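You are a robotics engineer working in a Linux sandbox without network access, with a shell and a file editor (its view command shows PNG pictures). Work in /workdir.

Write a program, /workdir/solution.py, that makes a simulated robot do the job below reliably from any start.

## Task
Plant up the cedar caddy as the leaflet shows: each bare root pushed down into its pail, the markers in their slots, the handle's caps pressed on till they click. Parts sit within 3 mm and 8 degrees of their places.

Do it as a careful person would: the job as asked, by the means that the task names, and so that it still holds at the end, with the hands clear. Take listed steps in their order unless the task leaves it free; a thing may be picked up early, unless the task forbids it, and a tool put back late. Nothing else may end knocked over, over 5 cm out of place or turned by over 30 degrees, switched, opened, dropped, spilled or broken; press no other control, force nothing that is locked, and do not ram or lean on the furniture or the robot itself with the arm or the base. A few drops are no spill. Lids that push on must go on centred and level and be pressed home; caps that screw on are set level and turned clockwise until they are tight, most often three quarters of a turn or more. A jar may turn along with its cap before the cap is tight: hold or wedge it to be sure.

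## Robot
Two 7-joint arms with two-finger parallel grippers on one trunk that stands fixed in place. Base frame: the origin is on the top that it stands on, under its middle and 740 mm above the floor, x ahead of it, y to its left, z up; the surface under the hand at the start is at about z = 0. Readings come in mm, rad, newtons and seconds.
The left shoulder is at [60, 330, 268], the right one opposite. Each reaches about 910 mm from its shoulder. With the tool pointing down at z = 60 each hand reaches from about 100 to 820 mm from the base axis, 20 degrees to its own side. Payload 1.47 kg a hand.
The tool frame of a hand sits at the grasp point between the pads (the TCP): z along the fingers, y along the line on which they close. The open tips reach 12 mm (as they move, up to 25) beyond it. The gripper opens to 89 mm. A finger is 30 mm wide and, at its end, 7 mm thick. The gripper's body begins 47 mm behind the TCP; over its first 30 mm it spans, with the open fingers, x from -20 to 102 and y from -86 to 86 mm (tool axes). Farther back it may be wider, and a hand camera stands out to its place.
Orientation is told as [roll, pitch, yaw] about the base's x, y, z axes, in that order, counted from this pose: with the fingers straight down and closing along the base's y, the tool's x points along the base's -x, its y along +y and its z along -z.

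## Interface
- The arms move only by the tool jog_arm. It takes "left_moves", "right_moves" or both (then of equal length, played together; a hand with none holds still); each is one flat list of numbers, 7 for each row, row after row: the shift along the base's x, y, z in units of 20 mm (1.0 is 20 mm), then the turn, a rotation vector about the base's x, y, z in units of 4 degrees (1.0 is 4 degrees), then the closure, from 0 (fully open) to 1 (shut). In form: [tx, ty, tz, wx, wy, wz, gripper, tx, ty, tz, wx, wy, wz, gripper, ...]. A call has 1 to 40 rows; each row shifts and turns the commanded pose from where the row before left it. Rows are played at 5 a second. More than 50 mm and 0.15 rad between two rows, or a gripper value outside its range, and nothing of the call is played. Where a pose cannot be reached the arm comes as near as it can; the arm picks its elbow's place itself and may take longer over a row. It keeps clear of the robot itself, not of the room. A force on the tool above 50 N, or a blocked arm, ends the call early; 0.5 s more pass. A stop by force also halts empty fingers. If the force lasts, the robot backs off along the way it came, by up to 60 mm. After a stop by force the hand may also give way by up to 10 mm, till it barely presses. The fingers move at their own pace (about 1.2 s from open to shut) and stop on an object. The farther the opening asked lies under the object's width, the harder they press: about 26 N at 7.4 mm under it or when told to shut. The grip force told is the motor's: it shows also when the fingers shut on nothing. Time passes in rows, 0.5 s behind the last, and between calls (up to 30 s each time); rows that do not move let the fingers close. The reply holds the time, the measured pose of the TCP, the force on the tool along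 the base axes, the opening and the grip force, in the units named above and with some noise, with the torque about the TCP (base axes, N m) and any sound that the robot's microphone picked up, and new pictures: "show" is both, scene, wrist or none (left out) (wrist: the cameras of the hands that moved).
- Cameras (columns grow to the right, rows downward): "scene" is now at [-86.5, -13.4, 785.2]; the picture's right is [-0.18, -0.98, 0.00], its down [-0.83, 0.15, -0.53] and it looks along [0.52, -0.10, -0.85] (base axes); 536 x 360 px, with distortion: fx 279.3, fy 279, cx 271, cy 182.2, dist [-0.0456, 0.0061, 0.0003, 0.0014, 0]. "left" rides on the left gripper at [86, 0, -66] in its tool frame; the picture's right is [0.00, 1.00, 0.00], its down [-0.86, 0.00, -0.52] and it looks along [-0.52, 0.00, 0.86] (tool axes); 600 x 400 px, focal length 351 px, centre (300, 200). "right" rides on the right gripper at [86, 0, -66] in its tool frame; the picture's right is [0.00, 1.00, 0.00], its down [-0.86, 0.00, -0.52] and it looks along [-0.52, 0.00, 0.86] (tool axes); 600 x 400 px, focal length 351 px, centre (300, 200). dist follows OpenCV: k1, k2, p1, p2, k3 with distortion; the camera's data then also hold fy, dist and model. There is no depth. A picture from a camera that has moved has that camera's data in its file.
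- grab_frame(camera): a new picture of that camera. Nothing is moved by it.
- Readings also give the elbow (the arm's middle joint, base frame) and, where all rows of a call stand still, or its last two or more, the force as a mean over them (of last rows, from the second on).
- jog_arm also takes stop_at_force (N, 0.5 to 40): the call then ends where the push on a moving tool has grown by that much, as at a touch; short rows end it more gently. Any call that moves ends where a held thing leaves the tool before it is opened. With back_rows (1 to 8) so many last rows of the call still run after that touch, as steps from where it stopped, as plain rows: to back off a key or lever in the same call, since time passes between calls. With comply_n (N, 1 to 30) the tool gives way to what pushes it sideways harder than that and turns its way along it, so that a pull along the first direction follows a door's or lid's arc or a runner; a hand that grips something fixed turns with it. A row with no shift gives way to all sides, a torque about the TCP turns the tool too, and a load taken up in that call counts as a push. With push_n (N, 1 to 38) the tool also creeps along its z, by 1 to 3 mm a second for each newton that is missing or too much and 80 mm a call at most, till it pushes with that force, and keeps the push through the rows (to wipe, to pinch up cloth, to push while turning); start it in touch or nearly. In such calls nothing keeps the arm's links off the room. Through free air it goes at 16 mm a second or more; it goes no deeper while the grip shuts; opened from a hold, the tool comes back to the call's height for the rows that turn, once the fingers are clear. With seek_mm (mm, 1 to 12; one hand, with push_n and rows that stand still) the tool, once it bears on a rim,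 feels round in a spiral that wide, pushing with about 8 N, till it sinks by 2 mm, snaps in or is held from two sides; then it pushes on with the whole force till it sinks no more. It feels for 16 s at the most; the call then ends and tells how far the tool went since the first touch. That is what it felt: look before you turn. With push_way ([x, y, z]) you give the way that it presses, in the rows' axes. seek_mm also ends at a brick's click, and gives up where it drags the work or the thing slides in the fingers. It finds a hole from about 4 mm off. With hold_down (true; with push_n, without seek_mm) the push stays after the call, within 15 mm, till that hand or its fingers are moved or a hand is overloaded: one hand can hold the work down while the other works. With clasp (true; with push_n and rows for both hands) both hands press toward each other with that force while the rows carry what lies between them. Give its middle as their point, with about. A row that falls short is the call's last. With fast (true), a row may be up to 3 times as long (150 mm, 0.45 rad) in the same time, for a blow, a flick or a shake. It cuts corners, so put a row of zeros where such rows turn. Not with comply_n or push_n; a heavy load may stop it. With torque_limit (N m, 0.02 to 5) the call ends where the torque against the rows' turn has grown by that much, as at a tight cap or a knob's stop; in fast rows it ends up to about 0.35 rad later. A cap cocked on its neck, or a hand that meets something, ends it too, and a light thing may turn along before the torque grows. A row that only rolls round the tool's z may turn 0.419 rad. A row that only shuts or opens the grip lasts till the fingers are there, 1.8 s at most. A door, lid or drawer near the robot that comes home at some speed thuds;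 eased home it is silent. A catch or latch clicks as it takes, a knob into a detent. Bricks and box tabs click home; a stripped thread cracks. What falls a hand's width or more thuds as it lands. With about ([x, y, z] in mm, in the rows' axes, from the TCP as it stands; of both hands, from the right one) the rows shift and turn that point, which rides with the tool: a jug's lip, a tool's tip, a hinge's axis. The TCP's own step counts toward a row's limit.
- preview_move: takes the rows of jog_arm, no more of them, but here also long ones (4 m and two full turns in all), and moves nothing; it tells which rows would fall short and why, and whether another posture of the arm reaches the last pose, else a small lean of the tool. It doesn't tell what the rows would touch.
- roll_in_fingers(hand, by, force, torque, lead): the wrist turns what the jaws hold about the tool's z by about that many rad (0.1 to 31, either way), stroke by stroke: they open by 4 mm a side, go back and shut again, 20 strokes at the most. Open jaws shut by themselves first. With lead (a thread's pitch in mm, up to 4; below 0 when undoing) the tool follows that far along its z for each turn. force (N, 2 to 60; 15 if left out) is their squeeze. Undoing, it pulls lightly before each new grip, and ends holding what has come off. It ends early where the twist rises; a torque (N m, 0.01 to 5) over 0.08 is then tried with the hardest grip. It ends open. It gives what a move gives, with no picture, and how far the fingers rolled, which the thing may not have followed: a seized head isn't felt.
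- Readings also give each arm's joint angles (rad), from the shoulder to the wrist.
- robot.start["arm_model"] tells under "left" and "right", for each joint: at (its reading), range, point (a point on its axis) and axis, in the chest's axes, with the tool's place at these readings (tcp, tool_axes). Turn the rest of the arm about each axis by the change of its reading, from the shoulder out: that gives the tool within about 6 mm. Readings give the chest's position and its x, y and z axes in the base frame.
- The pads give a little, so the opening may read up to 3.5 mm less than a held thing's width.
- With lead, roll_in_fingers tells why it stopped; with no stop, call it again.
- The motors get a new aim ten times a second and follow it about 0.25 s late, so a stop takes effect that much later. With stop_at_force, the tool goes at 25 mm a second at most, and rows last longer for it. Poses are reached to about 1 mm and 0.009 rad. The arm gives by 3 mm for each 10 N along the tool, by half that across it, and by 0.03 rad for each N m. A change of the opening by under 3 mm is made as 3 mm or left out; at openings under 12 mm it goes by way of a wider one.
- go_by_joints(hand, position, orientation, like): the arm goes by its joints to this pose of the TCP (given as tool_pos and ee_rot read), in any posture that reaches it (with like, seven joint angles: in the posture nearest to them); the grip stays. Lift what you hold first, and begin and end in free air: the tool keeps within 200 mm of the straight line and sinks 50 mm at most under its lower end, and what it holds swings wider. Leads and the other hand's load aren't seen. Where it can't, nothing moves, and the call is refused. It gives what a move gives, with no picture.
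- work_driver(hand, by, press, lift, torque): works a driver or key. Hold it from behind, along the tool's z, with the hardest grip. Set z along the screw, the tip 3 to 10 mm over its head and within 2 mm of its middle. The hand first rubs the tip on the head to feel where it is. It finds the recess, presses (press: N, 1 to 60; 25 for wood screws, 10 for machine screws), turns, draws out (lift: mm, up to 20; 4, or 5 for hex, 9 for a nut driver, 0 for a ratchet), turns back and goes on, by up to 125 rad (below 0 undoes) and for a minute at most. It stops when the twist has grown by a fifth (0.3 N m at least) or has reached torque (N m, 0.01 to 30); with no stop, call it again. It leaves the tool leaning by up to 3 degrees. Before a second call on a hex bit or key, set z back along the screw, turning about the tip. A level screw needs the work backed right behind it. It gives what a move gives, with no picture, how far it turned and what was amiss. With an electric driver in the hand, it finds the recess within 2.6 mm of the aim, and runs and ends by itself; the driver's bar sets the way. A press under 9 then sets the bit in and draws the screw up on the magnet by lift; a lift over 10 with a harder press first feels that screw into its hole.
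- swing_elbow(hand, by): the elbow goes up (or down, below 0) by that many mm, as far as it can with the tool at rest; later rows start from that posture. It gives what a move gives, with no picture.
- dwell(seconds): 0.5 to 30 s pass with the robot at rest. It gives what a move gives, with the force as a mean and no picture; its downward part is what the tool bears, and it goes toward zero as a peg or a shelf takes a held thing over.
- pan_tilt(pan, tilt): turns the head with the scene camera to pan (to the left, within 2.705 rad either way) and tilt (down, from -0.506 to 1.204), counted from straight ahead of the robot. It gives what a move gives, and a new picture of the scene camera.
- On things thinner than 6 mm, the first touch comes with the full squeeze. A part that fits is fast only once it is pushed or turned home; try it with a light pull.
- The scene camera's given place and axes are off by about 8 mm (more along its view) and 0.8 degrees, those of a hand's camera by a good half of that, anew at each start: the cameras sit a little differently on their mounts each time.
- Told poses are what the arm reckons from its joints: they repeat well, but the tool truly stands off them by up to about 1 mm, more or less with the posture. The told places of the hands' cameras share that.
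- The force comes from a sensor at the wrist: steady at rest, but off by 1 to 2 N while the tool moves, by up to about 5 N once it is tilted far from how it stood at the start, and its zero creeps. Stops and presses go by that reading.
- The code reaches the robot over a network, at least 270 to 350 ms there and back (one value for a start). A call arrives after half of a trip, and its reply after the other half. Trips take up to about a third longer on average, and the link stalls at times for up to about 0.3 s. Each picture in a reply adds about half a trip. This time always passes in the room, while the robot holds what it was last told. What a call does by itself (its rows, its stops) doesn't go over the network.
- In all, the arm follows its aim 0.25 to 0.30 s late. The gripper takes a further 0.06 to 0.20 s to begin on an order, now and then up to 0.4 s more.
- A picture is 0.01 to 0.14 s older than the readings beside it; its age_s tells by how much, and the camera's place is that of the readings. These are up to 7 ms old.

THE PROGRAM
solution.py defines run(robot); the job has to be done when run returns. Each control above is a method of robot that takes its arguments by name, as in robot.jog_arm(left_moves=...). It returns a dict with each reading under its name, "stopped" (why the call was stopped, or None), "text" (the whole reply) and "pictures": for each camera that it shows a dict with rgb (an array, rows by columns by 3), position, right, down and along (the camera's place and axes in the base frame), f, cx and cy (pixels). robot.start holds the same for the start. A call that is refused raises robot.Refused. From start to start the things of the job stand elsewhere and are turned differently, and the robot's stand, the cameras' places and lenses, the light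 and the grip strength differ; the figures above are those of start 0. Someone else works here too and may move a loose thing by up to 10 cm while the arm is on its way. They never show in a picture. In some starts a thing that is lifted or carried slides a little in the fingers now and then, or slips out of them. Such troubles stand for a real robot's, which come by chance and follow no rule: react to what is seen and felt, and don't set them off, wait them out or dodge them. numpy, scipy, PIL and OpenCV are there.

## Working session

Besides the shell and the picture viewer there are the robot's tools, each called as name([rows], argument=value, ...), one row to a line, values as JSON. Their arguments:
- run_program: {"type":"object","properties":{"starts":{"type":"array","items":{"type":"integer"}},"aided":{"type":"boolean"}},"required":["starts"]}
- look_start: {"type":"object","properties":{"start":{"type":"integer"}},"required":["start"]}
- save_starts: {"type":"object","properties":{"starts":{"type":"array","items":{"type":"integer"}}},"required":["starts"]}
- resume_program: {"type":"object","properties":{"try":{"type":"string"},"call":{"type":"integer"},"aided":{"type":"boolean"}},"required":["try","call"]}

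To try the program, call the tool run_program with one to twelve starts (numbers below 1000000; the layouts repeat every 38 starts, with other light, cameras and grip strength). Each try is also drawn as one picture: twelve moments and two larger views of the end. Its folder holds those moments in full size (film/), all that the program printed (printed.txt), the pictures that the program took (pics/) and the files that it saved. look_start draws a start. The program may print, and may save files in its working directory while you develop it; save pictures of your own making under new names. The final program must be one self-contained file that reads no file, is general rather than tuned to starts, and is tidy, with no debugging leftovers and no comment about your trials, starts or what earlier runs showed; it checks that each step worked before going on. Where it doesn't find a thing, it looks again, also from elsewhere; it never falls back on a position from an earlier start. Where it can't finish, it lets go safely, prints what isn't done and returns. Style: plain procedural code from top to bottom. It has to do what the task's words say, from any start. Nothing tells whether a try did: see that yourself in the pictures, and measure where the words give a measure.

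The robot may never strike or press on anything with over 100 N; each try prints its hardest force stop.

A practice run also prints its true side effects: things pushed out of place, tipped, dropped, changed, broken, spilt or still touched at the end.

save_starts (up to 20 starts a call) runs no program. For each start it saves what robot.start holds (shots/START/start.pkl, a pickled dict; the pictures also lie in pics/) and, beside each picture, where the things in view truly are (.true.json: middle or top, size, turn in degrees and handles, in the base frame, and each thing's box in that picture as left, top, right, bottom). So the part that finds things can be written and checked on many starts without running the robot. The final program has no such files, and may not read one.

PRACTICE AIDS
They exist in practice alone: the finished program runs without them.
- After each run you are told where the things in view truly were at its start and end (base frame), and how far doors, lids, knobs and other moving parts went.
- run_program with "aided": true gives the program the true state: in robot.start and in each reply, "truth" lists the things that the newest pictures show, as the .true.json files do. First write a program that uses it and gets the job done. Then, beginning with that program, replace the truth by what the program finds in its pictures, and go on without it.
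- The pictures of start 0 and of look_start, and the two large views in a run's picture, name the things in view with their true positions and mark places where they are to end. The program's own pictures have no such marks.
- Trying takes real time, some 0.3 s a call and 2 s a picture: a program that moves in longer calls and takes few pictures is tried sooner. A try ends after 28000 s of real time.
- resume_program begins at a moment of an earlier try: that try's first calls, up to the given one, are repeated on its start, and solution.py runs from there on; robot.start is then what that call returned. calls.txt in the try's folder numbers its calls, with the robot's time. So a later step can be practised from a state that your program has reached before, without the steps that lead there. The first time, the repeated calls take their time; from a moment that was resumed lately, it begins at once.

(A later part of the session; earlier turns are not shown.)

run_program(starts=[100,101,102,103,104,105,106,107,108,109,110,111])

```text
start 100: the program ran to its end; ended at 1885 s after 1004 calls; force stops 0; side effects: none; picture: runs/055_start100/film.png
truly, at the start (base frame, mm): small green pail middle [319.0, 303.0, 33.0], turned -106.0 degrees; green marker middle [475.0, 185.0, 40.0], turned -90.0 degrees; small yellow pail middle [280.0, 131.0, 33.0], turned 152.0 degrees; yellow marker middle [475.0, 45.0, 40.0], turned -90.0 degrees; small white pail middle [408.0, 117.0, 33.0], turned -162.0 degrees; white marker middle [475.0, 255.0, 40.0], turned -90.0 degrees; small blue pail middle [374.0, 218.0, 33.0], turned -49.0 degrees; blue marker middle [475.0, 115.0, 40.0], turned -90.0 degrees; handle bar middle [203.0, -129.0, 18.0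], turned 105.0 degrees; bare-root pale rosette middle [479.0, -315.0, 31.0], turned 145.0 degrees; bare-root blue rosette middle [331.0, -398.0, 38.0], turned -90.0 degrees; bare-root red rosette middle [461.0, -460.0, 17.0], turned -77.0 degrees; bare-root pink rosette middle [324.0, -489.0, 31.0], turned -30.0 degrees; wooden cap middle [245.0, -310.0, 19.0], turned -90.0 degrees; wooden cap middle [206.0, -349.0, 19.0], turned -26.0 degrees; cedar caddy middle [365.0, -90.0, 84.0], turned -90.0 degrees
truly, at the end (base frame, mm): small green pail middle [375.0, 11.0, 41.0], turned -16.0 degrees; green marker middle [325.0, 10.0, 48.0], turned -90.0 degrees; small yellow pail middle [375.0, -57.0, 41.0], turned 162.0 degrees; yellow marker middle [325.0, -58.0, 48.0], turned -90.0 degrees; small white pail middle [375.0, -125.0, 41.0], turned -130.0 degrees; white marker middle [325.0, -126.0, 48.0], turned -90.0 degrees; small blue pail middle [375.0, -193.0, 41.0], turned -110.0 degrees; blue marker middle [325.0, -193.0, 48.0], turned -90.0 degrees; handle bar middle [375.0, -90.0, 140.0], turned 90.0 degrees; bare-root pale rosette middle [377.0, 11.0, 62.0], turned 94.0 degrees; bare-root blue rosette middle [376.0, -55.0, 62.0], turned -92.0 degrees; bare-root red rosette middle [373.0, -127.0, 62.0], turned -96.0 degrees; bare-root pink rosette middle [376.0, -192.0, 62.0], turned -11.0 degrees; wooden cap middle [375.0, -241.0, 159.0], turned -69.0 degrees; wooden cap middle [375.0, 59.0, 159.0], turned 36.0 degrees; yellow t-shirt middle [232.0, -798.0, 2.0], its own corners (two of the hem, then the upper outer ends) [[-27.0, -980.0, 2.0], [-27.0, -616.0, 3.0], [359.0, -523.0, 3.0], [359.0, -1072.0, 3.0]], the middle of its top edge [456.0, -798.0, 2.0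], 100% lying open
Done: seating the pails.
A part has slipped out of the right hand.
A part has slipped out of the right hand.
A part has slipped out of the right hand.
A part has slipped out of the right hand.
Done: planting the rosettes.
Done: setting the markers.
Done: fitting the handle bar.
Done: pressing on the caps.

start 101: the program ran to its end; ended at 2331 s after 1188 calls; force stops 0; side effects: none; picture: runs/055_start101/film.png
truly, at the start (base frame, mm): small green pail middle [388.0, 136.0, 33.0], turned 66.0 degrees; green marker middle [475.0, 85.0, 40.0], turned -90.0 degrees; small yellow pail middle [359.0, 21.0, 33.0], turned -134.0 degrees; yellow marker middle [475.0, -55.0, 40.0], turned -90.0 degrees; small white pail middle [481.0, -181.0, 33.0], turned 56.0 degrees; white marker middle [475.0, 155.0, 40.0], turned -90.0 degrees; small blue pail middle [300.0, 120.0, 33.0], turned -90.0 degrees; blue marker middle [475.0, 15.0, 40.0], turned -90.0 degrees; handle bar middle [250.0, -190.0, 25.0], turned -90.0 degrees; bare-root pale rosette middle [369.0, -573.0, 31.0], turned -116.0 degrees; bare-root red rosette middle [493.0, -529.0, 17.0], turned 92.0 degrees; bare-root pink rosette middle [554.0, -459.0, 11.0], turned -138.0 degrees; wooden cap middle [125.0, -230.0, 11.0], turned 150.0 degrees; caddy leaflet middle [636.0, -190.0, 134.0], turned -90.0 degrees; cedar caddy middle [365.0, -190.0, 84.0], turned -90.0 degrees; planting board middle [365.0, -190.0, 18.0], turned -90.0 degrees
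truly, at the end (base frame, mm): small green pail middle [376.0, -87.0, 41.0], turned 105.0 degrees; green marker middle [326.0, -88.0, 48.0], turned -90.0 degrees; small yellow pail middle [375.0, -155.0, 41.0], turned -96.0 degrees; yellow marker middle [326.0, -156.0, 48.0], turned -90.0 degrees; small white pail middle [376.0, -223.0, 41.0], turned 57.0 degrees; white marker middle [326.0, -224.0, 48.0], turned -90.0 degrees; small blue pail middle [376.0, -291.0, 41.0], turned -89.0 degrees; blue marker middle [326.0, -292.0, 48.0], turned -90.0 degrees; handle bar middle [376.0, -189.0, 140.0], turned -90.0 degrees; bare-root pale rosette middle [377.0, -89.0, 62.0], turned 32.0 degrees; bare-root blue rosette middle [377.0, -154.0, 62.0], turned -124.0 degrees; bare-root red rosette middle [376.0, -221.0, 62.0], turned 137.0 degrees; bare-root pink rosette middle [375.0, -290.0, 62.0], turned 93.0 degrees; wooden cap middle [375.0, -39.0, 159.0], turned 155.0 degrees; wooden cap middle [376.0, -339.0, 159.0], turned 0.0 degrees; yellow t-shirt middle [232.0, -898.0, 2.0], its own corners (two of the hem, then the upper outer ends) [[-27.0, -1080.0, 2.0], [-27.0, -716.0, 3.0], [359.0, -623.0, 3.0], [359.0, -1172.0, 3.0]], the middle of its top edge [456.0, -898.0, 2.0], 100% lying open
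A part has slipped out of the left hand.
Done: seating the pails.
A part has slipped out of the right hand.
A part has slipped out of the right hand.
A part has slipped out of the right hand.
A part has slipped out of the right hand.
A part has slipped out of the right hand.
A part has slipped out of the right hand.
Done: planting the rosettes.
A part has slipped out of the left hand.
Done: setting the markers.
Done: fitting the handle bar.
Done: pressing on the caps.

start 102: the program ran to its end; ended at 1859 s after 976 calls; force stops 0; side effects: none; picture: runs/055_start102/film.png
truly, at the start (base frame, mm): small green pail middle [350.0, 297.0, 33.0], turned -118.0 degrees; green marker middle [425.0, 185.0, 40.0], turned -90.0 degrees; small yellow pail middle [250.0, 130.0, 33.0], turned -90.0 degrees; yellow marker middle [425.0, 45.0, 40.0], turned -90.0 degrees; small white pail middle [340.0, 130.0, 33.0], turned -90.0 degrees; white marker middle [425.0, 255.0, 40.0], turned -90.0 degrees; small blue pail middle [491.0, 290.0, 31.0], turned 35.0 degrees; blue marker middle [425.0, 115.0, 40.0], turned -90.0 degrees; handle bar middle [134.0, 11.0, 13.0], turned 98.0 degrees; bare-root pale rosette middle [443.0, -466.0, 31.0], turned 131.0 degrees; bare-root blue rosette middle [281.0, -398.0, 38.0], turned -90.0 degrees; bare-root red rosette middle [425.0, -360.0, 17.0], turned 138.0 degrees; bare-root pink rosette middle [294.0, -472.0, 31.0], turned 61.0 degrees; wooden cap middle [53.0, -141.0, 11.0], turned 54.0 degrees; wooden cap middle [229.0, -73.0, 19.0], turned 103.0 degrees; cedar caddy middle [315.0, -90.0, 84.0], turned -90.0 degrees
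truly, at the end (base frame, mm): small green pail middle [326.0, 13.0, 41.0], turned -27.0 degrees; green marker middle [276.0, 12.0, 48.0], turned -90.0 degrees; small yellow pail middle [326.0, -55.0, 41.0], turned -81.0 degrees; yellow marker middle [276.0, -57.0, 48.0], turned -90.0 degrees; small white pail middle [327.0, -124.0, 41.0], turned 160.0 degrees; white marker middle [276.0, -124.0, 48.0], turned -90.0 degrees; small blue pail middle [325.0, -191.0, 41.0], turned -27.0 degrees; blue marker middle [276.0, -192.0, 48.0], turned -90.0 degrees; handle bar middle [326.0, -89.0, 140.0], turned 90.0 degrees; bare-root pale rosette middle [324.0, 14.0, 62.0], turned -109.0 degrees; bare-root blue rosette middle [328.0, -54.0, 62.0], turned -115.0 degrees; bare-root red rosette middle [325.0, -125.0, 62.0], turned -88.0 degrees; bare-root pink rosette middle [326.0, -192.0, 62.0], turned -118.0 degrees; wooden cap middle [325.0, 60.0, 159.0], turned 38.0 degrees; wooden cap middle [326.0, -240.0, 159.0], turned -45.0 degrees; yellow t-shirt middle [182.0, -798.0, 2.0], its own corners (two of the hem, then the upper outer ends) [[-77.0, -980.0, 2.0], [-77.0, -616.0, 3.0], [309.0, -523.0, 3.0], [309.0, -1072.0, 3.0]], the middle of its top edge [406.0, -798.0, 2.0], 100% lying open
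Done: seating the pails.
A part has slipped out of the right hand.
A part has slipped out of the right hand.
A part has slipped out of the right hand.
A part has slipped out of the right hand.
A part has slipped out of the right hand.
A part has slipped out of the right hand.
A part has slipped out of the right hand.
Done: planting the rosettes.
Done: setting the markers.
Done: fitting the handle bar.
Done: pressing on the caps.

start 103: the program ran to its end; ended at 2184 s after 1191 calls; force stops 0; side effects: none; picture: runs/055_start103/film.png
truly, at the start (base frame, mm): small green pail middle [370.0, 216.0, 33.0], turned 95.0 degrees; green marker middle [475.0, 185.0, 40.0], turned -90.0 degrees; small yellow pail middle [300.0, 130.0, 33.0], turned -90.0 degrees; yellow marker middle [475.0, 45.0, 40.0], turned -90.0 degrees; small white pail middle [390.0, 130.0, 33.0], turned -90.0 degrees; white marker middle [475.0, 255.0, 40.0], turned -90.0 degrees; small blue pail middle [411.0, 322.0, 30.0], turned 168.0 degrees; blue marker middle [475.0, 115.0, 40.0], turned -90.0 degrees; handle bar middle [250.0, -90.0, 25.0], turned -90.0 degrees; bare-root pale rosette middle [418.0, -314.0, 38.0], turned -90.0 degrees; bare-root blue rosette middle [485.0, -320.0, 31.0], turned -97.0 degrees; bare-root red rosette middle [438.0, -456.0, 18.0], turned 64.0 degrees; bare-root pink rosette middle [502.0, -381.0, 31.0], turned 82.0 degrees; wooden cap middle [175.0, -87.0, 11.0], turned -55.0 degrees; wooden cap middle [171.0, -159.0, 11.0], turned -10.0 degrees; cedar caddy middle [365.0, -90.0, 84.0], turned -90.0 degrees
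truly, at the end (base frame, mm): small green pail middle [376.0, 12.0, 41.0], turned -165.0 degrees; green marker middle [326.0, 12.0, 48.0], turned -90.0 degrees; small yellow pail middle [375.0, -56.0, 41.0], turned -139.0 degrees; yellow marker middle [325.0, -55.0, 48.0], turned -90.0 degrees; small white pail middle [376.0, -123.0, 41.0], turned 159.0 degrees; white marker middle [325.0, -124.0, 48.0], turned -90.0 degrees; small blue pail middle [376.0, -191.0, 41.0], turned 38.0 degrees; blue marker middle [326.0, -192.0, 48.0], turned -90.0 degrees; handle bar middle [376.0, -90.0, 140.0], turned -90.0 degrees; bare-root pale rosette middle [376.0, 10.0, 62.0], turned -2.0 degrees; bare-root blue rosette middle [375.0, -53.0, 62.0], turned -57.0 degrees; bare-root red rosette middle [377.0, -121.0, 62.0], turned 110.0 degrees; bare-root pink rosette middle [375.0, -191.0, 62.0], turned 176.0 degrees; wooden cap middle [375.0, -240.0, 159.0], turned -35.0 degrees; wooden cap middle [375.0, 60.0, 159.0], turned 25.0 degrees; yellow t-shirt middle [232.0, -798.0, 2.0], its own corners (two of the hem, then the upper outer ends) [[-27.0, -980.0, 2.0], [-27.0, -616.0, 3.0], [359.0, -523.0, 3.0], [359.0, -1072.0, 3.0]], the middle of its top edge [456.0, -798.0, 2.0], 100% lying open
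Done: seating the pails.
A part has slipped out of the right hand.
A part has slipped out of the right hand.
A part has slipped out of the right hand.
A part has slipped out of the right hand.
A part has slipped out of the right hand.
A part has slipped out of the right hand.
A part has slipped out of the right hand.
A part has slipped out of the right hand.
Done: planting the rosettes.
Done: setting the markers.
Done: fitting the handle bar.
Done: pressing on the caps.

start 104: the program ran to its end; ended at 1884 s after 973 calls; force stops 0; side effects: none; picture: runs/055_start104/film.png
truly, at the start (base frame, mm): small green pail middle [300.0, 324.0, 30.0], turned -106.0 degrees; green marker middle [475.0, 185.0, 40.0], turned -90.0 degrees; small yellow pail middle [300.0, 130.0, 33.0], turned -90.0 degrees; yellow marker middle [475.0, 45.0, 40.0], turned -90.0 degrees; small white pail middle [490.0, -72.0, 33.0], turned 45.0 degrees; white marker middle [475.0, 255.0, 40.0], turned -90.0 degrees; small blue pail middle [396.0, 253.0, 33.0], turned 127.0 degrees; blue marker middle [475.0, 115.0, 40.0], turned -90.0 degrees; handle bar middle [149.0, -114.0, 12.0], turned -114.0 degrees; bare-root pale rosette middle [453.0, -495.0, 23.0], turned 12.0 degrees; bare-root blue rosette middle [491.0, -400.0, 31.0], turned 30.0 degrees; bare-root red rosette middle [353.0, -522.0, 12.0], turned 89.0 degrees; bare-root pink rosette middle [331.0, -316.0, 38.0], turned -90.0 degrees; wooden cap middle [186.0, -385.0, 14.0], turned 121.0 degrees; wooden cap middle [278.0, -258.0, 19.0], turned 58.0 degrees; cedar caddy middle [365.0, -90.0, 84.0], turned -90.0 degrees
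truly, at the end (base frame, mm): small green pail middle [374.0, 12.0, 41.0], turned -129.0 degrees; green marker middle [325.0, 12.0, 48.0], turned -90.0 degrees; small yellow pail middle [374.0, -56.0, 41.0], turned -130.0 degrees; yellow marker middle [325.0, -56.0, 48.0], turned -90.0 degrees; small white pail middle [374.0, -124.0, 41.0], turned 25.0 degrees; white marker middle [325.0, -124.0, 48.0], turned -90.0 degrees; small blue pail middle [375.0, -193.0, 41.0], turned 58.0 degrees; blue marker middle [324.0, -192.0, 48.0], turned -90.0 degrees; handle bar middle [374.0, -91.0, 140.0], turned -90.0 degrees; bare-root pale rosette middle [375.0, 14.0, 62.0], turned 165.0 degrees; bare-root blue rosette middle [373.0, -58.0, 62.0], turned 69.0 degrees; bare-root red rosette middle [374.0, -122.0, 62.0], turned 122.0 degrees; bare-root pink rosette middle [376.0, -192.0, 62.0], turned -33.0 degrees; wooden cap middle [375.0, 60.0, 159.0], turned 118.0 degrees; wooden cap middle [375.0, -240.0, 159.0], turned 107.0 degrees; yellow t-shirt middle [233.0, -796.0, 2.0], its own corners (two of the hem, then the upper outer ends) [[-26.0, -979.0, 2.0], [-27.0, -615.0, 2.0], [360.0, -522.0, 3.0], [360.0, -1070.0, 2.0]], the middle of its top edge [456.0, -795.0, 2.0], 100% lying open
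Done: seating the pails.
A part has slipped out of the right hand.
A part has slipped out of the right hand.
A part has slipped out of the right hand.
A part has slipped out of the left hand.
A part has slipped out of the left hand.
Done: planting the rosettes.
Done: setting the markers.
Done: fitting the handle bar.
Done: pressing on the caps.

start 105: the program ran to its end; ended at 2405 s after 1402 calls; force stops 0; side effects: none; picture: runs/055_start105/film.png
truly, at the start (base frame, mm): small green pail middle [380.0, 271.0, 33.0], turned 72.0 degrees; green marker middle [475.0, 185.0, 40.0], turned -90.0 degrees; small yellow pail middle [300.0, 130.0, 33.0], turned -90.0 degrees; yellow marker middle [475.0, 45.0, 40.0], turned -90.0 degrees; small white pail middle [390.0, 130.0, 33.0], turned -90.0 degrees; white marker middle [475.0, 255.0, 40.0], turned -90.0 degrees; small blue pail middle [540.0, 220.0, 31.0], turned 112.0 degrees; blue marker middle [475.0, 115.0, 40.0], turned -90.0 degrees; handle bar middle [147.0, -146.0, 19.0], turned -22.0 degrees; bare-root pale rosette middle [333.0, -315.0, 38.0], turned 118.0 degrees; bare-root blue rosette middle [495.0, -283.0, 31.0], turned 18.0 degrees; bare-root red rosette middle [404.0, -485.0, 14.0], turned 13.0 degrees; bare-root pink rosette middle [509.0, -400.0, 31.0], turned 135.0 degrees; wooden cap middle [201.0, -378.0, 19.0], turned 167.0 degrees; wooden cap middle [141.0, -367.0, 11.0], turned 172.0 degrees; cedar caddy middle [365.0, -90.0, 84.0], turned -90.0 degrees
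truly, at the end (base frame, mm): small green pail middle [375.0, 12.0, 41.0], turned 162.0 degrees; green marker middle [325.0, 11.0, 48.0], turned -90.0 degrees; small yellow pail middle [374.0, -56.0, 41.0], turned -80.0 degrees; yellow marker middle [324.0, -57.0, 48.0], turned -90.0 degrees; small white pail middle [374.0, -125.0, 41.0], turned 159.0 degrees; white marker middle [324.0, -124.0, 48.0], turned -90.0 degrees; small blue pail middle [374.0, -193.0, 41.0], turned 52.0 degrees; blue marker middle [325.0, -193.0, 48.0], turned -91.0 degrees; handle bar middle [375.0, -90.0, 140.0], turned 90.0 degrees; bare-root pale rosette middle [375.0, 14.0, 62.0], turned -172.0 degrees; bare-root blue rosette middle [372.0, -58.0, 62.0], turned 65.0 degrees; bare-root red rosette middle [373.0, -127.0, 62.0], turned -73.0 degrees; bare-root pink rosette middle [374.0, -193.0, 62.0], turned 177.0 degrees; wooden cap middle [374.0, -241.0, 159.0], turned -157.0 degrees; wooden cap middle [132.0, -351.0, 11.0], turned 139.0 degrees; yellow t-shirt middle [232.0, -798.0, 2.0], its own corners (two of the hem, then the upper outer ends) [[-28.0, -980.0, 2.0], [-28.0, -616.0, 3.0], [359.0, -524.0, 3.0], [359.0, -1073.0, 3.0]], the middle of its top edge [456.0, -798.0, 2.0], 100% lying open
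Done: seating the pails.
A part has slipped out of the right hand.
Done: planting the rosettes.
Done: setting the markers.
Done: fitting the handle bar.
Stopped: there is no room to take a cap. Not done: pressing on the caps.

start 106: the program ran to its end; ended at 1798 s after 960 calls; force stops 0; side effects: none; picture: runs/055_start106/film.png
truly, at the start (base frame, mm): small green pail middle [350.0, 325.0, 30.0], turned 119.0 degrees; green marker middle [475.0, 185.0, 40.0], turned -90.0 degrees; small yellow pail middle [467.0, -65.0, 33.0], turned 51.0 degrees; yellow marker middle [475.0, 45.0, 40.0], turned -90.0 degrees; small white pail middle [390.0, 130.0, 33.0], turned -90.0 degrees; white marker middle [475.0, 255.0, 40.0], turned -90.0 degrees; small blue pail middle [369.0, 235.0, 33.0], turned 178.0 degrees; blue marker middle [475.0, 115.0, 40.0], turned -90.0 degrees; handle bar middle [265.0, -2.0, 25.0], turned -91.0 degrees; bare-root pale rosette middle [418.0, -314.0, 38.0], turned -90.0 degrees; bare-root blue rosette middle [298.0, -480.0, 31.0], turned 60.0 degrees; bare-root red rosette middle [512.0, -446.0, 17.0], turned -146.0 degrees; bare-root pink rosette middle [331.0, -316.0, 38.0], turned -90.0 degrees; wooden cap middle [139.0, -220.0, 11.0], turned 49.0 degrees; wooden cap middle [230.0, -439.0, 19.0], turned -98.0 degrees; cedar caddy middle [365.0, -90.0, 84.0], turned -90.0 degrees
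truly, at the end (base frame, mm): small green pail middle [375.0, 11.0, 41.0], turned 105.0 degrees; green marker middle [324.0, 12.0, 48.0], turned -90.0 degrees; small yellow pail middle [373.0, -56.0, 41.0], turned 22.0 degrees; yellow marker middle [325.0, -56.0, 48.0], turned -90.0 degrees; small white pail middle [375.0, -124.0, 41.0], turned 159.0 degrees; white marker middle [325.0, -124.0, 48.0], turned -90.0 degrees; small blue pail middle [375.0, -193.0, 41.0], turned 118.0 degrees; blue marker middle [325.0, -192.0, 48.0], turned -90.0 degrees; handle bar middle [374.0, -91.0, 140.0], turned -90.0 degrees; bare-root pale rosette middle [374.0, 9.0, 62.0], turned -15.0 degrees; bare-root blue rosette middle [375.0, -58.0, 62.0], turned 170.0 degrees; bare-root red rosette middle [372.0, -124.0, 62.0], turned -145.0 degrees; bare-root pink rosette middle [375.0, -192.0, 62.0], turned -9.0 degrees; wooden cap middle [374.0, 60.0, 159.0], turned 55.0 degrees; wooden cap middle [375.0, -240.0, 159.0], turned -48.0 degrees; yellow t-shirt middle [232.0, -798.0, 2.0], its own corners (two of the hem, then the upper outer ends) [[-27.0, -980.0, 2.0], [-27.0, -616.0, 3.0], [359.0, -523.0, 3.0], [359.0, -1072.0, 3.0]], the middle of its top edge [456.0, -798.0, 2.0], 100% lying open
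Done: seating the pails.
A part has slipped out of the right hand.
A part has slipped out of the right hand.
A part has slipped out of the right hand.
A part has slipped out of the right hand.
Done: planting the rosettes.
Done: setting the markers.
Done: fitting the handle bar.
Done: pressing on the caps.

start 107: the program ran to its end; ended at 1890 s after 1010 calls; force stops 0; side effects: none; picture: runs/055_start107/film.png
truly, at the start (base frame, mm): small green pail middle [419.0, 325.0, 30.0], turned 17.0 degrees; green marker middle [475.0, 185.0, 40.0], turned -90.0 degrees; small yellow pail middle [300.0, 130.0, 33.0], turned -90.0 degrees; yellow marker middle [475.0, 45.0, 40.0], turned -90.0 degrees; small white pail middle [376.0, 122.0, 33.0], turned -72.0 degrees; white marker middle [475.0, 255.0, 40.0], turned -90.0 degrees; small blue pail middle [333.0, 322.0, 30.0], turned -119.0 degrees; blue marker middle [475.0, 115.0, 40.0], turned -90.0 degrees; handle bar middle [250.0, -90.0, 25.0], turned -90.0 degrees; bare-root pale rosette middle [371.0, -468.0, 31.0], turned -151.0 degrees; bare-root blue rosette middle [503.0, -434.0, 31.0], turned 153.0 degrees; bare-root red rosette middle [420.0, -531.0, 11.0], turned 85.0 degrees; bare-root pink rosette middle [501.0, -227.0, 31.0], turned -22.0 degrees; wooden cap middle [268.0, -279.0, 19.0], turned -4.0 degrees; wooden cap middle [209.0, -138.0, 19.0], turned -15.0 degrees; cedar caddy middle [365.0, -90.0, 84.0], turned -90.0 degrees
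truly, at the end (base frame, mm): small green pail middle [376.0, 12.0, 41.0], turned 12.0 degrees; green marker middle [326.0, 12.0, 48.0], turned -90.0 degrees; small yellow pail middle [376.0, -57.0, 41.0], turned -130.0 degrees; yellow marker middle [326.0, -56.0, 48.0], turned 90.0 degrees; small white pail middle [375.0, -125.0, 41.0], turned -67.0 degrees; white marker middle [326.0, -124.0, 48.0], turned -90.0 degrees; small blue pail middle [375.0, -192.0, 41.0], turned 126.0 degrees; blue marker middle [326.0, -192.0, 48.0], turned -90.0 degrees; handle bar middle [375.0, -91.0, 140.0], turned -90.0 degrees; bare-root pale rosette middle [375.0, 10.0, 62.0], turned -9.0 degrees; bare-root blue rosette middle [378.0, -56.0, 62.0], turned -128.0 degrees; bare-root red rosette middle [375.0, -123.0, 62.0], turned 129.0 degrees; bare-root pink rosette middle [376.0, -192.0, 62.0], turned -13.0 degrees; wooden cap middle [375.0, 60.0, 159.0], turned 46.0 degrees; wooden cap middle [376.0, -240.0, 159.0], turned -40.0 degrees; yellow t-shirt middle [232.0, -798.0, 2.0], its own corners (two of the hem, then the upper outer ends) [[-27.0, -980.0, 2.0], [-27.0, -616.0, 3.0], [359.0, -523.0, 3.0], [359.0, -1072.0, 3.0]], the middle of its top edge [456.0, -798.0, 2.0], 100% lying open
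Done: seating the pails.
A part has slipped out of the right hand.
A part has slipped out of the right hand.
Done: planting the rosettes.
A part has slipped out of the left hand.
Done: setting the markers.
Done: fitting the handle bar.
Done: pressing on the caps.

start 108: the program ran to its end; ended at 4121 s after 1629 calls; force stops 0; side effects: none; picture: runs/055_start108/film.png
truly, at the start (base frame, mm): small green pail middle [406.0, 187.0, 33.0], turned 61.0 degrees; green marker middle [475.0, 85.0, 40.0], turned -90.0 degrees; small yellow pail middle [300.0, 30.0, 33.0], turned -90.0 degrees; yellow marker middle [475.0, -55.0, 40.0], turned -90.0 degrees; small white pail middle [390.0, 30.0, 33.0], turned -90.0 degrees; white marker middle [475.0, 155.0, 40.0], turned -90.0 degrees; small blue pail middle [526.0, 113.0, 33.0], turned -67.0 degrees; blue marker middle [475.0, 15.0, 40.0], turned -90.0 degrees; handle bar middle [208.0, -227.0, 19.0], turned -77.0 degrees; bare-root pale rosette middle [415.0, -573.0, 31.0], turned 66.0 degrees; bare-root blue rosette middle [330.0, -568.0, 31.0], turned -119.0 degrees; bare-root red rosette middle [527.0, -478.0, 13.0], turned -129.0 degrees; bare-root pink rosette middle [502.0, -266.0, 31.0], turned 19.0 degrees; wooden cap middle [260.0, -553.0, 19.0], turned 169.0 degrees; cedar caddy middle [365.0, -190.0, 84.0], turned -90.0 degrees; planting board middle [365.0, -190.0, 18.0], turned -90.0 degrees
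truly, at the end (base frame, mm): small green pail middle [377.0, -87.0, 43.0], turned 161.0 degrees; green marker middle [327.0, -87.0, 53.0], turned -90.0 degrees; small yellow pail middle [377.0, -155.0, 43.0], turned -81.0 degrees; yellow marker middle [328.0, -155.0, 53.0], turned -90.0 degrees; small white pail middle [377.0, -223.0, 43.0], turned 158.0 degrees; white marker middle [328.0, -223.0, 53.0], turned -90.0 degrees; small blue pail middle [378.0, -291.0, 43.0], turned -108.0 degrees; blue marker middle [328.0, -292.0, 53.0], turned -90.0 degrees; handle bar middle [383.0, -189.0, 142.0], turned -90.0 degrees; bare-root pale rosette middle [377.0, -85.0, 64.0], turned -144.0 degrees; bare-root blue rosette middle [377.0, -157.0, 64.0], turned 96.0 degrees; bare-root red rosette middle [377.0, -224.0, 64.0], turned -87.0 degrees; bare-root pink rosette middle [380.0, -290.0, 64.0], turned -3.0 degrees; wooden cap middle [384.0, -339.0, 161.0], turned -178.0 degrees; wooden cap middle [383.0, -39.0, 161.0], turned 147.0 degrees; yellow t-shirt middle [232.0, -898.0, 2.0], its own corners (two of the hem, then the upper outer ends) [[-27.0, -1080.0, 2.0], [-27.0, -716.0, 2.0], [359.0, -623.0, 2.0], [360.0, -1172.0, 2.0]], the middle of its top edge [456.0, -898.0, 2.0], 100% lying open
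Done: seating the pails.
A part has slipped out of the right hand.
Done: planting the rosettes.
A part has slipped out of the left hand.
A part has slipped out of the left hand.
A part has slipped out of the left hand.
Done: setting the markers.
Done: fitting the handle bar.
Stopped: the caps could not both be pressed on. Not done: pressing on the caps.

start 109: the program ran to its end; ended at 2252 s after 1226 calls; force stops 0; side effects: none; picture: runs/055_start109/film.png
truly, at the start (base frame, mm): small green pail middle [411.0, 165.0, 33.0], turned 67.0 degrees; green marker middle [475.0, 85.0, 40.0], turned -90.0 degrees; small yellow pail middle [466.0, -235.0, 33.0], turned -78.0 degrees; yellow marker middle [475.0, -55.0, 40.0], turned -90.0 degrees; small white pail middle [390.0, 30.0, 33.0], turned -90.0 degrees; white marker middle [475.0, 155.0, 40.0], turned -90.0 degrees; small blue pail middle [311.0, 184.0, 33.0], turned -121.0 degrees; blue marker middle [475.0, 15.0, 40.0], turned -90.0 degrees; handle bar middle [196.0, -62.0, 15.0], turned -74.0 degrees; bare-root pale rosette middle [342.0, -587.0, 31.0], turned -109.0 degrees; bare-root blue rosette middle [331.0, -498.0, 38.0], turned -90.0 degrees; bare-root red rosette middle [476.0, -520.0, 17.0], turned 119.0 degrees; bare-root pink rosette middle [428.0, -583.0, 31.0], turned 72.0 degrees; wooden cap middle [205.0, -302.0, 19.0], turned -135.0 degrees; wooden cap middle [147.0, -365.0, 11.0], turned -73.0 degrees; cedar caddy middle [365.0, -190.0, 84.0], turned -90.0 degrees
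truly, at the end (base frame, mm): small green pail middle [375.0, -88.0, 41.0], turned 177.0 degrees; green marker middle [324.0, -87.0, 48.0], turned -90.0 degrees; small yellow pail middle [375.0, -155.0, 41.0], turned -58.0 degrees; yellow marker middle [325.0, -155.0, 48.0], turned -90.0 degrees; small white pail middle [375.0, -224.0, 41.0], turned 159.0 degrees; white marker middle [324.0, -223.0, 48.0], turned -90.0 degrees; small blue pail middle [375.0, -291.0, 41.0], turned -172.0 degrees; blue marker middle [325.0, -291.0, 48.0], turned -90.0 degrees; handle bar middle [375.0, -188.0, 140.0], turned -90.0 degrees; bare-root pale rosette middle [375.0, -90.0, 62.0], turned 7.0 degrees; bare-root blue rosette middle [373.0, -156.0, 62.0], turned 55.0 degrees; bare-root red rosette middle [373.0, -225.0, 62.0], turned -117.0 degrees; bare-root pink rosette middle [375.0, -292.0, 62.0], turned -131.0 degrees; wooden cap middle [374.0, -339.0, 159.0], turned -166.0 degrees; wooden cap middle [374.0, -39.0, 159.0], turned -4.0 degrees; yellow t-shirt middle [232.0, -898.0, 2.0], its own corners (two of the hem, then the upper outer ends) [[-28.0, -1080.0, 2.0], [-28.0, -716.0, 3.0], [359.0, -624.0, 3.0], [359.0, -1173.0, 3.0]], the middle of its top edge [456.0, -898.0, 2.0], 100% lying open
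Done: seating the pails.
A part has slipped out of the right hand.
A part has slipped out of the right hand.
A part has slipped out of the right hand.
A part has slipped out of the right hand.
A part has slipped out of the right hand.
Done: planting the rosettes.
Done: setting the markers.
Done: fitting the handle bar.
Done: pressing on the caps.

start 110: the program ran to its end; ended at 2002 s after 1073 calls; force stops 0; side effects: none; picture: runs/055_start110/film.png
truly, at the start (base frame, mm): small green pail middle [547.0, 189.0, 29.0], turned -68.0 degrees; green marker middle [475.0, 135.0, 40.0], turned -90.0 degrees; small yellow pail middle [300.0, 80.0, 33.0], turned -90.0 degrees; yellow marker middle [475.0, -5.0, 40.0], turned -90.0 degrees; small white pail middle [390.0, 80.0, 33.0], turned -90.0 degrees; white marker middle [475.0, 205.0, 40.0], turned -90.0 degrees; small blue pail middle [364.0, 229.0, 33.0], turned 61.0 degrees; blue marker middle [475.0, 65.0, 40.0], turned -90.0 degrees; handle bar middle [157.0, -193.0, 7.0], turned -82.0 degrees; bare-root pale rosette middle [431.0, -532.0, 31.0], turned 36.0 degrees; bare-root blue rosette middle [492.0, -403.0, 31.0], turned 104.0 degrees; bare-root red rosette middle [418.0, -452.0, 39.0], turned -90.0 degrees; bare-root pink rosette middle [331.0, -366.0, 38.0], turned -90.0 degrees; wooden cap middle [261.0, -431.0, 19.0], turned -149.0 degrees; wooden cap middle [253.0, -213.0, 19.0], turned -80.0 degrees; cedar caddy middle [365.0, -140.0, 84.0], turned -90.0 degrees
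truly, at the end (base frame, mm): small green pail middle [375.0, -38.0, 41.0], turned -8.0 degrees; green marker middle [326.0, -38.0, 48.0], turned -90.0 degrees; small yellow pail middle [374.0, -106.0, 41.0], turned -81.0 degrees; yellow marker middle [325.0, -107.0, 48.0], turned -90.0 degrees; small white pail middle [375.0, -174.0, 41.0], turned 159.0 degrees; white marker middle [326.0, -175.0, 48.0], turned -90.0 degrees; small blue pail middle [376.0, -242.0, 41.0], turned 0.0 degrees; blue marker middle [326.0, -243.0, 48.0], turned -90.0 degrees; handle bar middle [375.0, -140.0, 140.0], turned -90.0 degrees; bare-root pale rosette middle [377.0, -36.0, 62.0], turned 153.0 degrees; bare-root blue rosette middle [375.0, -108.0, 62.0], turned 133.0 degrees; bare-root red rosette middle [377.0, -175.0, 62.0], turned 18.0 degrees; bare-root pink rosette middle [377.0, -243.0, 62.0], turned -56.0 degrees; wooden cap middle [375.0, 10.0, 159.0], turned -100.0 degrees; wooden cap middle [375.0, -290.0, 159.0], turned -160.0 degrees; yellow t-shirt middle [232.0, -848.0, 2.0], its own corners (two of the hem, then the upper outer ends) [[-27.0, -1030.0, 2.0], [-27.0, -666.0, 3.0], [359.0, -573.0, 3.0], [359.0, -1122.0, 3.0]], the middle of its top edge [456.0, -848.0, 2.0], 100% lying open
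Done: seating the pails.
A part has slipped out of the right hand.
A part has slipped out of the right hand.
A part has slipped out of the right hand.
A part has slipped out of the right hand.
A part has slipped out of the right hand.
Done: planting the rosettes.
Done: setting the markers.
Done: fitting the handle bar.
Done: pressing on the caps.

start 111: the program ran to its end; ended at 2281 s after 1190 calls; force stops 0; side effects: none; picture: runs/055_start111/film.png
truly, at the start (base frame, mm): small green pail middle [529.0, 175.0, 33.0], turned 89.0 degrees; green marker middle [475.0, 185.0, 40.0], turned -90.0 degrees; small yellow pail middle [300.0, 130.0, 33.0], turned -90.0 degrees; yellow marker middle [475.0, 45.0, 40.0], turned -90.0 degrees; small white pail middle [405.0, 122.0, 33.0], turned 139.0 degrees; white marker middle [475.0, 255.0, 40.0], turned -90.0 degrees; small blue pail middle [340.0, 236.0, 33.0], turned 81.0 degrees; blue marker middle [475.0, 115.0, 40.0], turned -90.0 degrees; handle bar middle [151.0, -120.0, 7.0], turned 93.0 degrees; bare-root pale rosette middle [295.0, -491.0, 31.0], turned -17.0 degrees; bare-root blue rosette middle [404.0, -448.0, 17.0], turned 144.0 degrees; bare-root red rosette middle [509.0, -229.0, 17.0], turned -6.0 degrees; bare-root pink rosette middle [484.0, -387.0, 31.0], turned 169.0 degrees; wooden cap middle [217.0, -398.0, 19.0], turned 22.0 degrees; cedar caddy middle [365.0, -90.0, 84.0], turned -90.0 degrees; planting board middle [365.0, -90.0, 18.0], turned -90.0 degrees
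truly, at the end (base frame, mm): small green pail middle [375.0, 13.0, 41.0], turned 179.0 degrees; green marker middle [326.0, 12.0, 48.0], turned -90.0 degrees; small yellow pail middle [374.0, -56.0, 41.0], turned -141.0 degrees; yellow marker middle [325.0, -55.0, 48.0], turned -90.0 degrees; small white pail middle [375.0, -123.0, 41.0], turned 159.0 degrees; white marker middle [325.0, -123.0, 48.0], turned -90.0 degrees; small blue pail middle [374.0, -190.0, 41.0], turned 22.0 degrees; blue marker middle [325.0, -191.0, 48.0], turned -90.0 degrees; handle bar middle [375.0, -89.0, 140.0], turned 90.0 degrees; bare-root pale rosette middle [376.0, 15.0, 62.0], turned 165.0 degrees; bare-root blue rosette middle [375.0, -58.0, 62.0], turned 148.0 degrees; bare-root red rosette middle [372.0, -124.0, 62.0], turned -106.0 degrees; bare-root pink rosette middle [375.0, -191.0, 62.0], turned -122.0 degrees; wooden cap middle [375.0, -239.0, 159.0], turned 72.0 degrees; wooden cap middle [375.0, 61.0, 159.0], turned -55.0 degrees; yellow t-shirt middle [232.0, -798.0, 2.0], its own corners (two of the hem, then the upper outer ends) [[-27.0, -980.0, 2.0], [-27.0, -616.0, 3.0], [359.0, -523.0, 3.0], [359.0, -1072.0, 3.0]], the middle of its top edge [456.0, -798.0, 2.0], 100% lying open
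Done: seating the pails.
A part has slipped out of the left hand.
A part has slipped out of the left hand.
A part has slipped out of the right hand.
A part has slipped out of the right hand.
A part has slipped out of the right hand.
Done: planting the rosettes.
Done: setting the markers.
Done: fitting the handle bar.
Done: pressing on the caps.
```

```bash
cd /workdir && cp solution.py sol_055.py && cp -r src src_055 && grep -h -B1 -A1 "STOP" runs/053_start4[0-2]/debug.txt | cut -c1-170 | head -40; ls runs/055_start105 runs/055_start105/pics | head -20; ls runs/055_start105/pics | wc -l;  ls runs/055_start108/pics | wc -l; ls runs/055_start108/film
```

```text
#452 t838 r   squeeze 38.16 0.73 | F [ 0.2 0.1 -0.5] gap 38.1 0.5  
#454 STOP stopped in row 2 (right hand): the held thing left the tool; the commanded pose is now the
#457 t844 r   squeeze 36.71 0.97 | F [ 0.2 -0.1 -0.2] gap 36.7 0.7  
--
#573 t1026 r   squeeze 32.90 1.53 | F [ 0.  0. -0.2] gap 33.7 1.3  
#585 STOP stopped in row 8 (right hand): the held thing left the tool; the commanded pose is now the
#585 t1052 r travel failed [ 330. -359.5 330. ] [ 330. -359.2 330.3] 251.23 384.48 | F [ 0.6 -0.1 -0.8] gap 33.7 1.0  stopped in row 8 (right hand): the held thing left
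--
#170 t382 r   squeeze 34.23 0.23 | F [ 0. -0.2 0. ] gap 34.0 0.2  
#172 STOP stopped in row 2 (right hand): the held thing left the tool; the commanded pose is now the
#175 t389 r   squeeze 32.63 0.47 | F [ 0. -0.2 0. ] gap 33.2 0.5  
--
#377 t751 r   squeeze 35.02 1.10 | F [-0.2 -0.3 0.5] gap 35.1 1.2  
#380 STOP stopped in row 1 (right hand): the held thing left the tool; the commanded pose is now the
#383 t758 r   squeeze 34.02 1.23 | F [-0.2 -0.2 0.2] gap 34.9 1.3  
#386 STOP stopped in row 1 (right hand): the held thing left the tool; the commanded pose is now the
#389 t766 r   squeeze 33.19 1.17 | F [-0.1 -0.2 -0.2] gap 34.0 1.1  
#391 STOP stopped in row 2 (right hand): the held thing left the tool; the commanded pose is now the
#394 t774 r   squeeze 32.27 1.53 | F [-0.1 -0.3 0.1] gap 33.2 1.7  
--
#482 t934 r   squeeze 35.24 1.27 | F [ 1.4 -1.8 0.3] gap 36.0 1.4  
#485 STOP stopped in row 1 (right hand): the held thing left the tool; the commanded pose is now the
#488 t942 r   squeeze 34.45 1.40 | F [ 1.5 -1.4 -0.5] gap 35.1 1.1  
--
#204 t463 r   squeeze 36.49 0.43 | F [0.5 0.1 0.4] gap 35.9 0.1  
#206 STOP stopped in row 2 (right hand): the held thing left the tool; the commanded pose is now the
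#209 t469 r   squeeze 34.89 0.53 | F [ 0.5 0.2 -0.1] gap 35.1 0.3  
--
#302 t636 r   squeeze 38.95 0.73 | F [0.4 0.1 0.4] gap 38.9 1.0  
#304 STOP stopped in row 2 (right hand): the held thing left the tool; the commanded pose is now the
#307 t644 r   squeeze 37.49 0.80 | F [0.4 0.3 0.1] gap 38.1 1.0  
--
#442 t892 r   squeeze 39.83 0.40 | F [ 1.3 -0.5 -0.7] gap 39.6 0.3  
#444 STOP stopped in row 2 (right hand): the held thing left the tool; the commanded pose is now the
#447 t899 r   squeeze 38.23 0.53 | F [ 1.6 -0.6 -0.9] gap 38.9 0.5  
runs/055_start105:
calls.txt
film
film.png
pics
printed.txt
solution.py

runs/055_start105/pics:
000_left.json
000_left.png
000_right.json
000_right.png
000_scene.json
000_scene.png
006_right.json
006_right.png
009_right.json
009_right.png
012_right.json
492
976
00_0s.png
01_99s.png
02_180s.png
03_349s.png
04_680s.png
05_1035s.png
06_1284s.png
07_1762s.png
08_2404s.png
09_3146s.png
10_3521s.png
11_4121s.png
```

View /workdir/runs/055_start108/film.png

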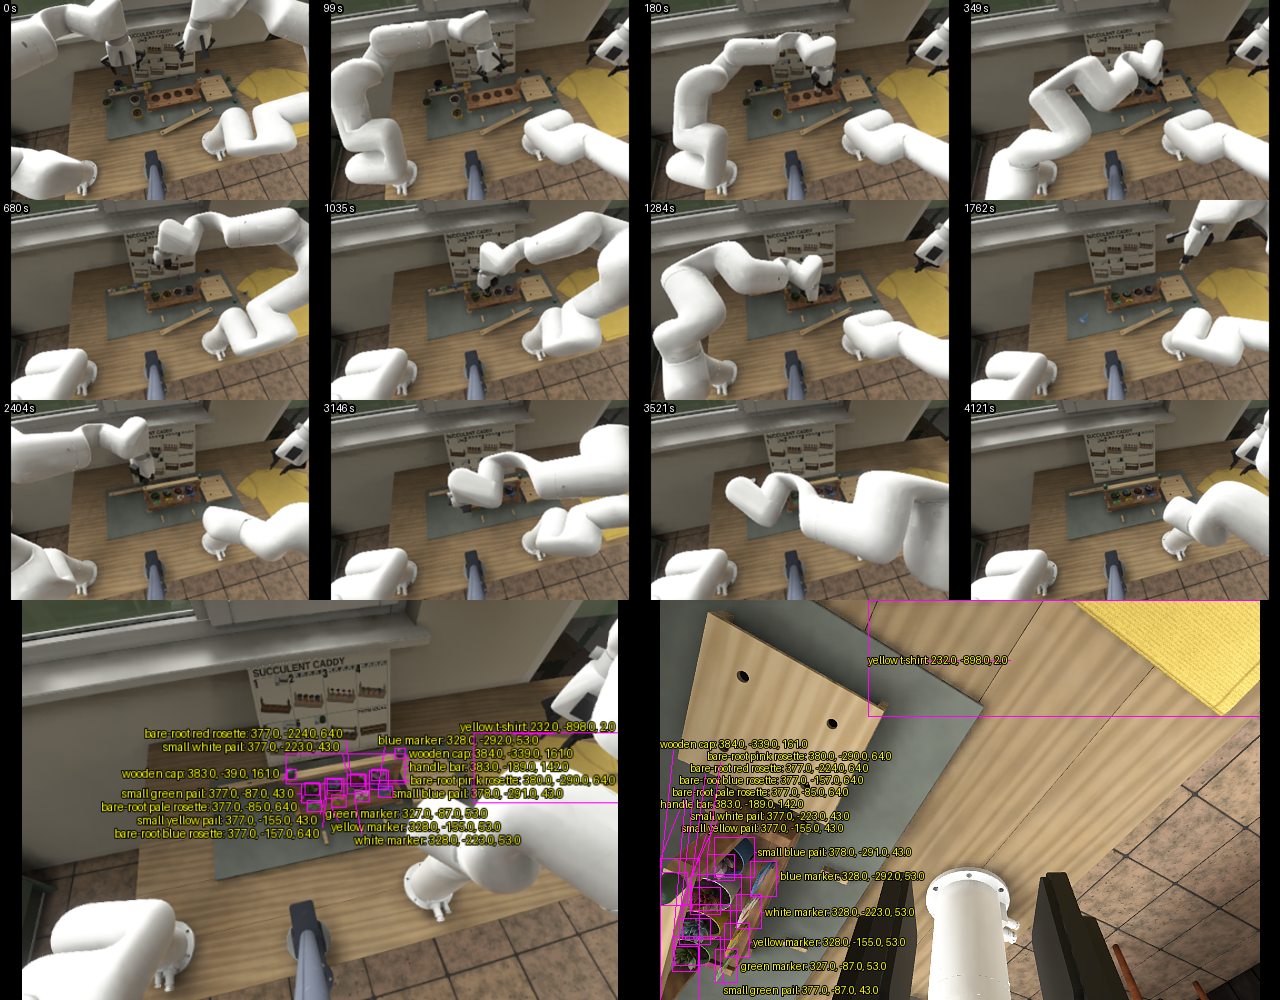

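```bash
cd /workdir && stat -c '%y %n' sol_055.py runs/055_start1*/calls.txt runs/055_start100/solution.py runs/055_start100/pics/000_left.png runs/054_start*/calls.txt | cut -c12-19,36-; cat runs/055_start105/pics/006_right.json | head -c 700; echo; ls runs/055_start105/pics/*.png | sed 's/.*\///; s/.png//' | sort -n | tail -n 110 | tr '\n' ' '; echo;  ls runs/055_start108/pics/*.png | sed 's/.*\///; s/.png//' | sort -n | awk -F_ '$1>600' | tr '\n' ' ' | sed 's/_left/l/g; s/_right/r/g'; cat runs/055_start108/printed.txt
```

```text
18:46:31 sol_055.py
00:00:00 runs/055_start100/calls.txt
00:00:00 runs/055_start101/calls.txt
00:00:00 runs/055_start102/calls.txt
00:00:00 runs/055_start103/calls.txt
00:00:00 runs/055_start104/calls.txt
00:00:00 runs/055_start105/calls.txt
00:00:00 runs/055_start106/calls.txt
00:00:00 runs/055_start107/calls.txt
00:00:00 runs/055_start108/calls.txt
00:00:00 runs/055_start109/calls.txt
00:00:00 runs/055_start110/calls.txt
00:00:00 runs/055_start111/calls.txt
16:54:12 runs/055_start100/solution.py
00:00:00 runs/055_start100/pics/000_left.png
00:00:00 runs/054_start46/calls.txt
00:00:00 runs/054_start47/calls.txt
00:00:00 runs/054_start48/calls.txt
00:00:00 runs/054_start67/calls.txt
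00:00:00 runs/054_start72/calls.txt
{"position": [399.5, -61.2, 480.5], "right": [0.3388, -0.9409, -0.0034], "down": [-0.9351, -0.3372, 0.1088], "along": [-0.1035, -0.0337, -0.9941], "f": 351.4, "cx": 300.0, "cy": 200.0, "age_s": 0.046}
694_left 696_left 705_left 707_left 709_left 711_left 713_left 718_left 724_right 726_right 728_right 730_right 735_left 737_left 739_left 754_left 756_left 758_left 760_left 762_left 766_left 772_right 774_right 776_right 778_right 783_left 786_left 788_left 827_left 829_left 832_right 834_right 836_right 838_right 842_right 848_right 850_right 852_right 855_right 857_right 859_right 947_right 951_right 953_right 955_right 957_right 959_right 961_right 963_right 967_right 975_right 977_right 979_right 987_right 989_right 991_right 993_right 995_right 1011_left 1013_left 1015_left 1021_right 1023_right 1025_right 1048_right 1059_right 1061_right 1063_right 1097_left 1099_left 1101_left 1117_right 1119_right 1121_right 1154_left 1156_left 1158_left 1173_right 1175_right 1177_right 1211_left 1213_left 1215_left 1230_right 1232_right 1234_right 1268_left 1271_left 1273_left 1288_right 1290_right 1292_right 1325_left 1327_left 1329_left 1344_right 1347_right 1349_right 1382_left 1384_left 1386_left 1401_right 1403_right 1405_right 1438_left 1440_left 1442_left 1458_right 1460_right 1462_right 
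603r 619l 621l 623l 625l 628r 631r 633r 635r 637r 658r 660r 677l 679l 681l 685l 692r 694r 696r 698r 703l 705l 707l 717l 719l 721l 723l 725l 729l 734l 736l 738l 740l 742l 744l 746l 751l 757r 759r 761r 763r 766l 768l 770l 772l 774l 776l 778l 780l 782l 784l 789l 795r 797r 799r 801r 805r 807r 809r 811r 815r 818r 820r 822r 827l 829l 831l 839l 841l 843l 845l 850l 855l 862r 864r 866r 868r 871l 873l 875l 877l 879l 881l 883l 885l 887l 889l 891l 893l 898l 913r 915r 917r 926l 928l 930l 932l 938r 940r 942r 962r 964r 966r 968r 970r 972r 975l 977l 979l 981l 984l 986l 988l 990l 992l 996l 1010r 1012r 1014r 1023l 1025l 1027l 1030l 1035r 1037r 1039r 1047r 1049r 1051r 1053r 1055r 1057r 1061r 1067r 1069r 1071r 1074r 1076r 1078r 1133r 1137r 1139r 1141r 1143r 1145r 1147r 1149r 1154r 1161r 1163r 1165r 1188r 1190r 1192r 1194r 1196r 1198r 1200r 1202r 1206r 1219l 1221l 1223l 1226r 1228r 1230r 1234r 1245l 1247l 1249l 1253l 1260l 1262l 1265l 1281l 1283l 1285l 1287l 1289l 1291l 1294r 1296r 1298r 1300r 1302r 1304r 1306r 1308r 1310r 1312r 1314r 1316r 1318r 1320r 1322r 1324r 1330l 1332l 1334l 1336l 1338l 1340l 1343r 1345r 1347r 1349r 1351r 1353r 1355r 1357r 1359r 1362l 1364l 1366l 1368l 1370l 1372l 1376r 1378r 1380r 1382r 1384r 1386r 1388r 1390r 1392r 1394r 1396r 1398r 1400r 1402r 1404r 1407l 1409l 1411l 1413l 1416l 1418l 1421r 1423r 1425r 1427r 1429r 1431r 1433r 1435r 1437r 1440r 1442r 1444r 1446r 1448r 1450r 1455l 1457l 1459l 1461l 1463l 1465l 1468r 1470r 1472r 1474r 1476r 1478r 1481r 1483r 1485r 1487r 1489r 1491r 1493r 1495r 1497r 1500l 1502l 1504l 1506l 1508l 1510l 1513r 1515r 1517r 1520r 1522r 1524r 1526r 1528r 1530r 1532r 1534r 1536r 1538r 1540r 1542r 1545l 1547l 1549l 1551l 1553l 1555l 1558r 1560r 1562r 1565r 1567r 1569r 1571r 1573r 1575r 1577r 1579r 1581r 1583r 1585r 1587r 1592l 1594l 1596l 1598l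 1600l 1602l 1605r 1607r 1609r 1612r 1614r 1616r 1618r 1620r 1622r 1624r 1626r 1628r 1630r 1632r 1634r 1637l 1639l 1641l 1643l 1645l 1647l 1650r 1652r 1654r 1657r 1659r 1661r 1663r 1665r 1667r 1669r 1671r 1673r 1675r 1677r 1679r 1682l 1684l 1686l 1688l 1690l 1692l 1695r 1697r 1699r Done: seating the pails.
A part has slipped out of the right hand.
Done: planting the rosettes.
A part has slipped out of the left hand.
A part has slipped out of the left hand.
A part has slipped out of the left hand.
Done: setting the markers.
Done: fitting the handle bar.
Stopped: the caps could not both be pressed on. Not done: pressing on the caps.
```

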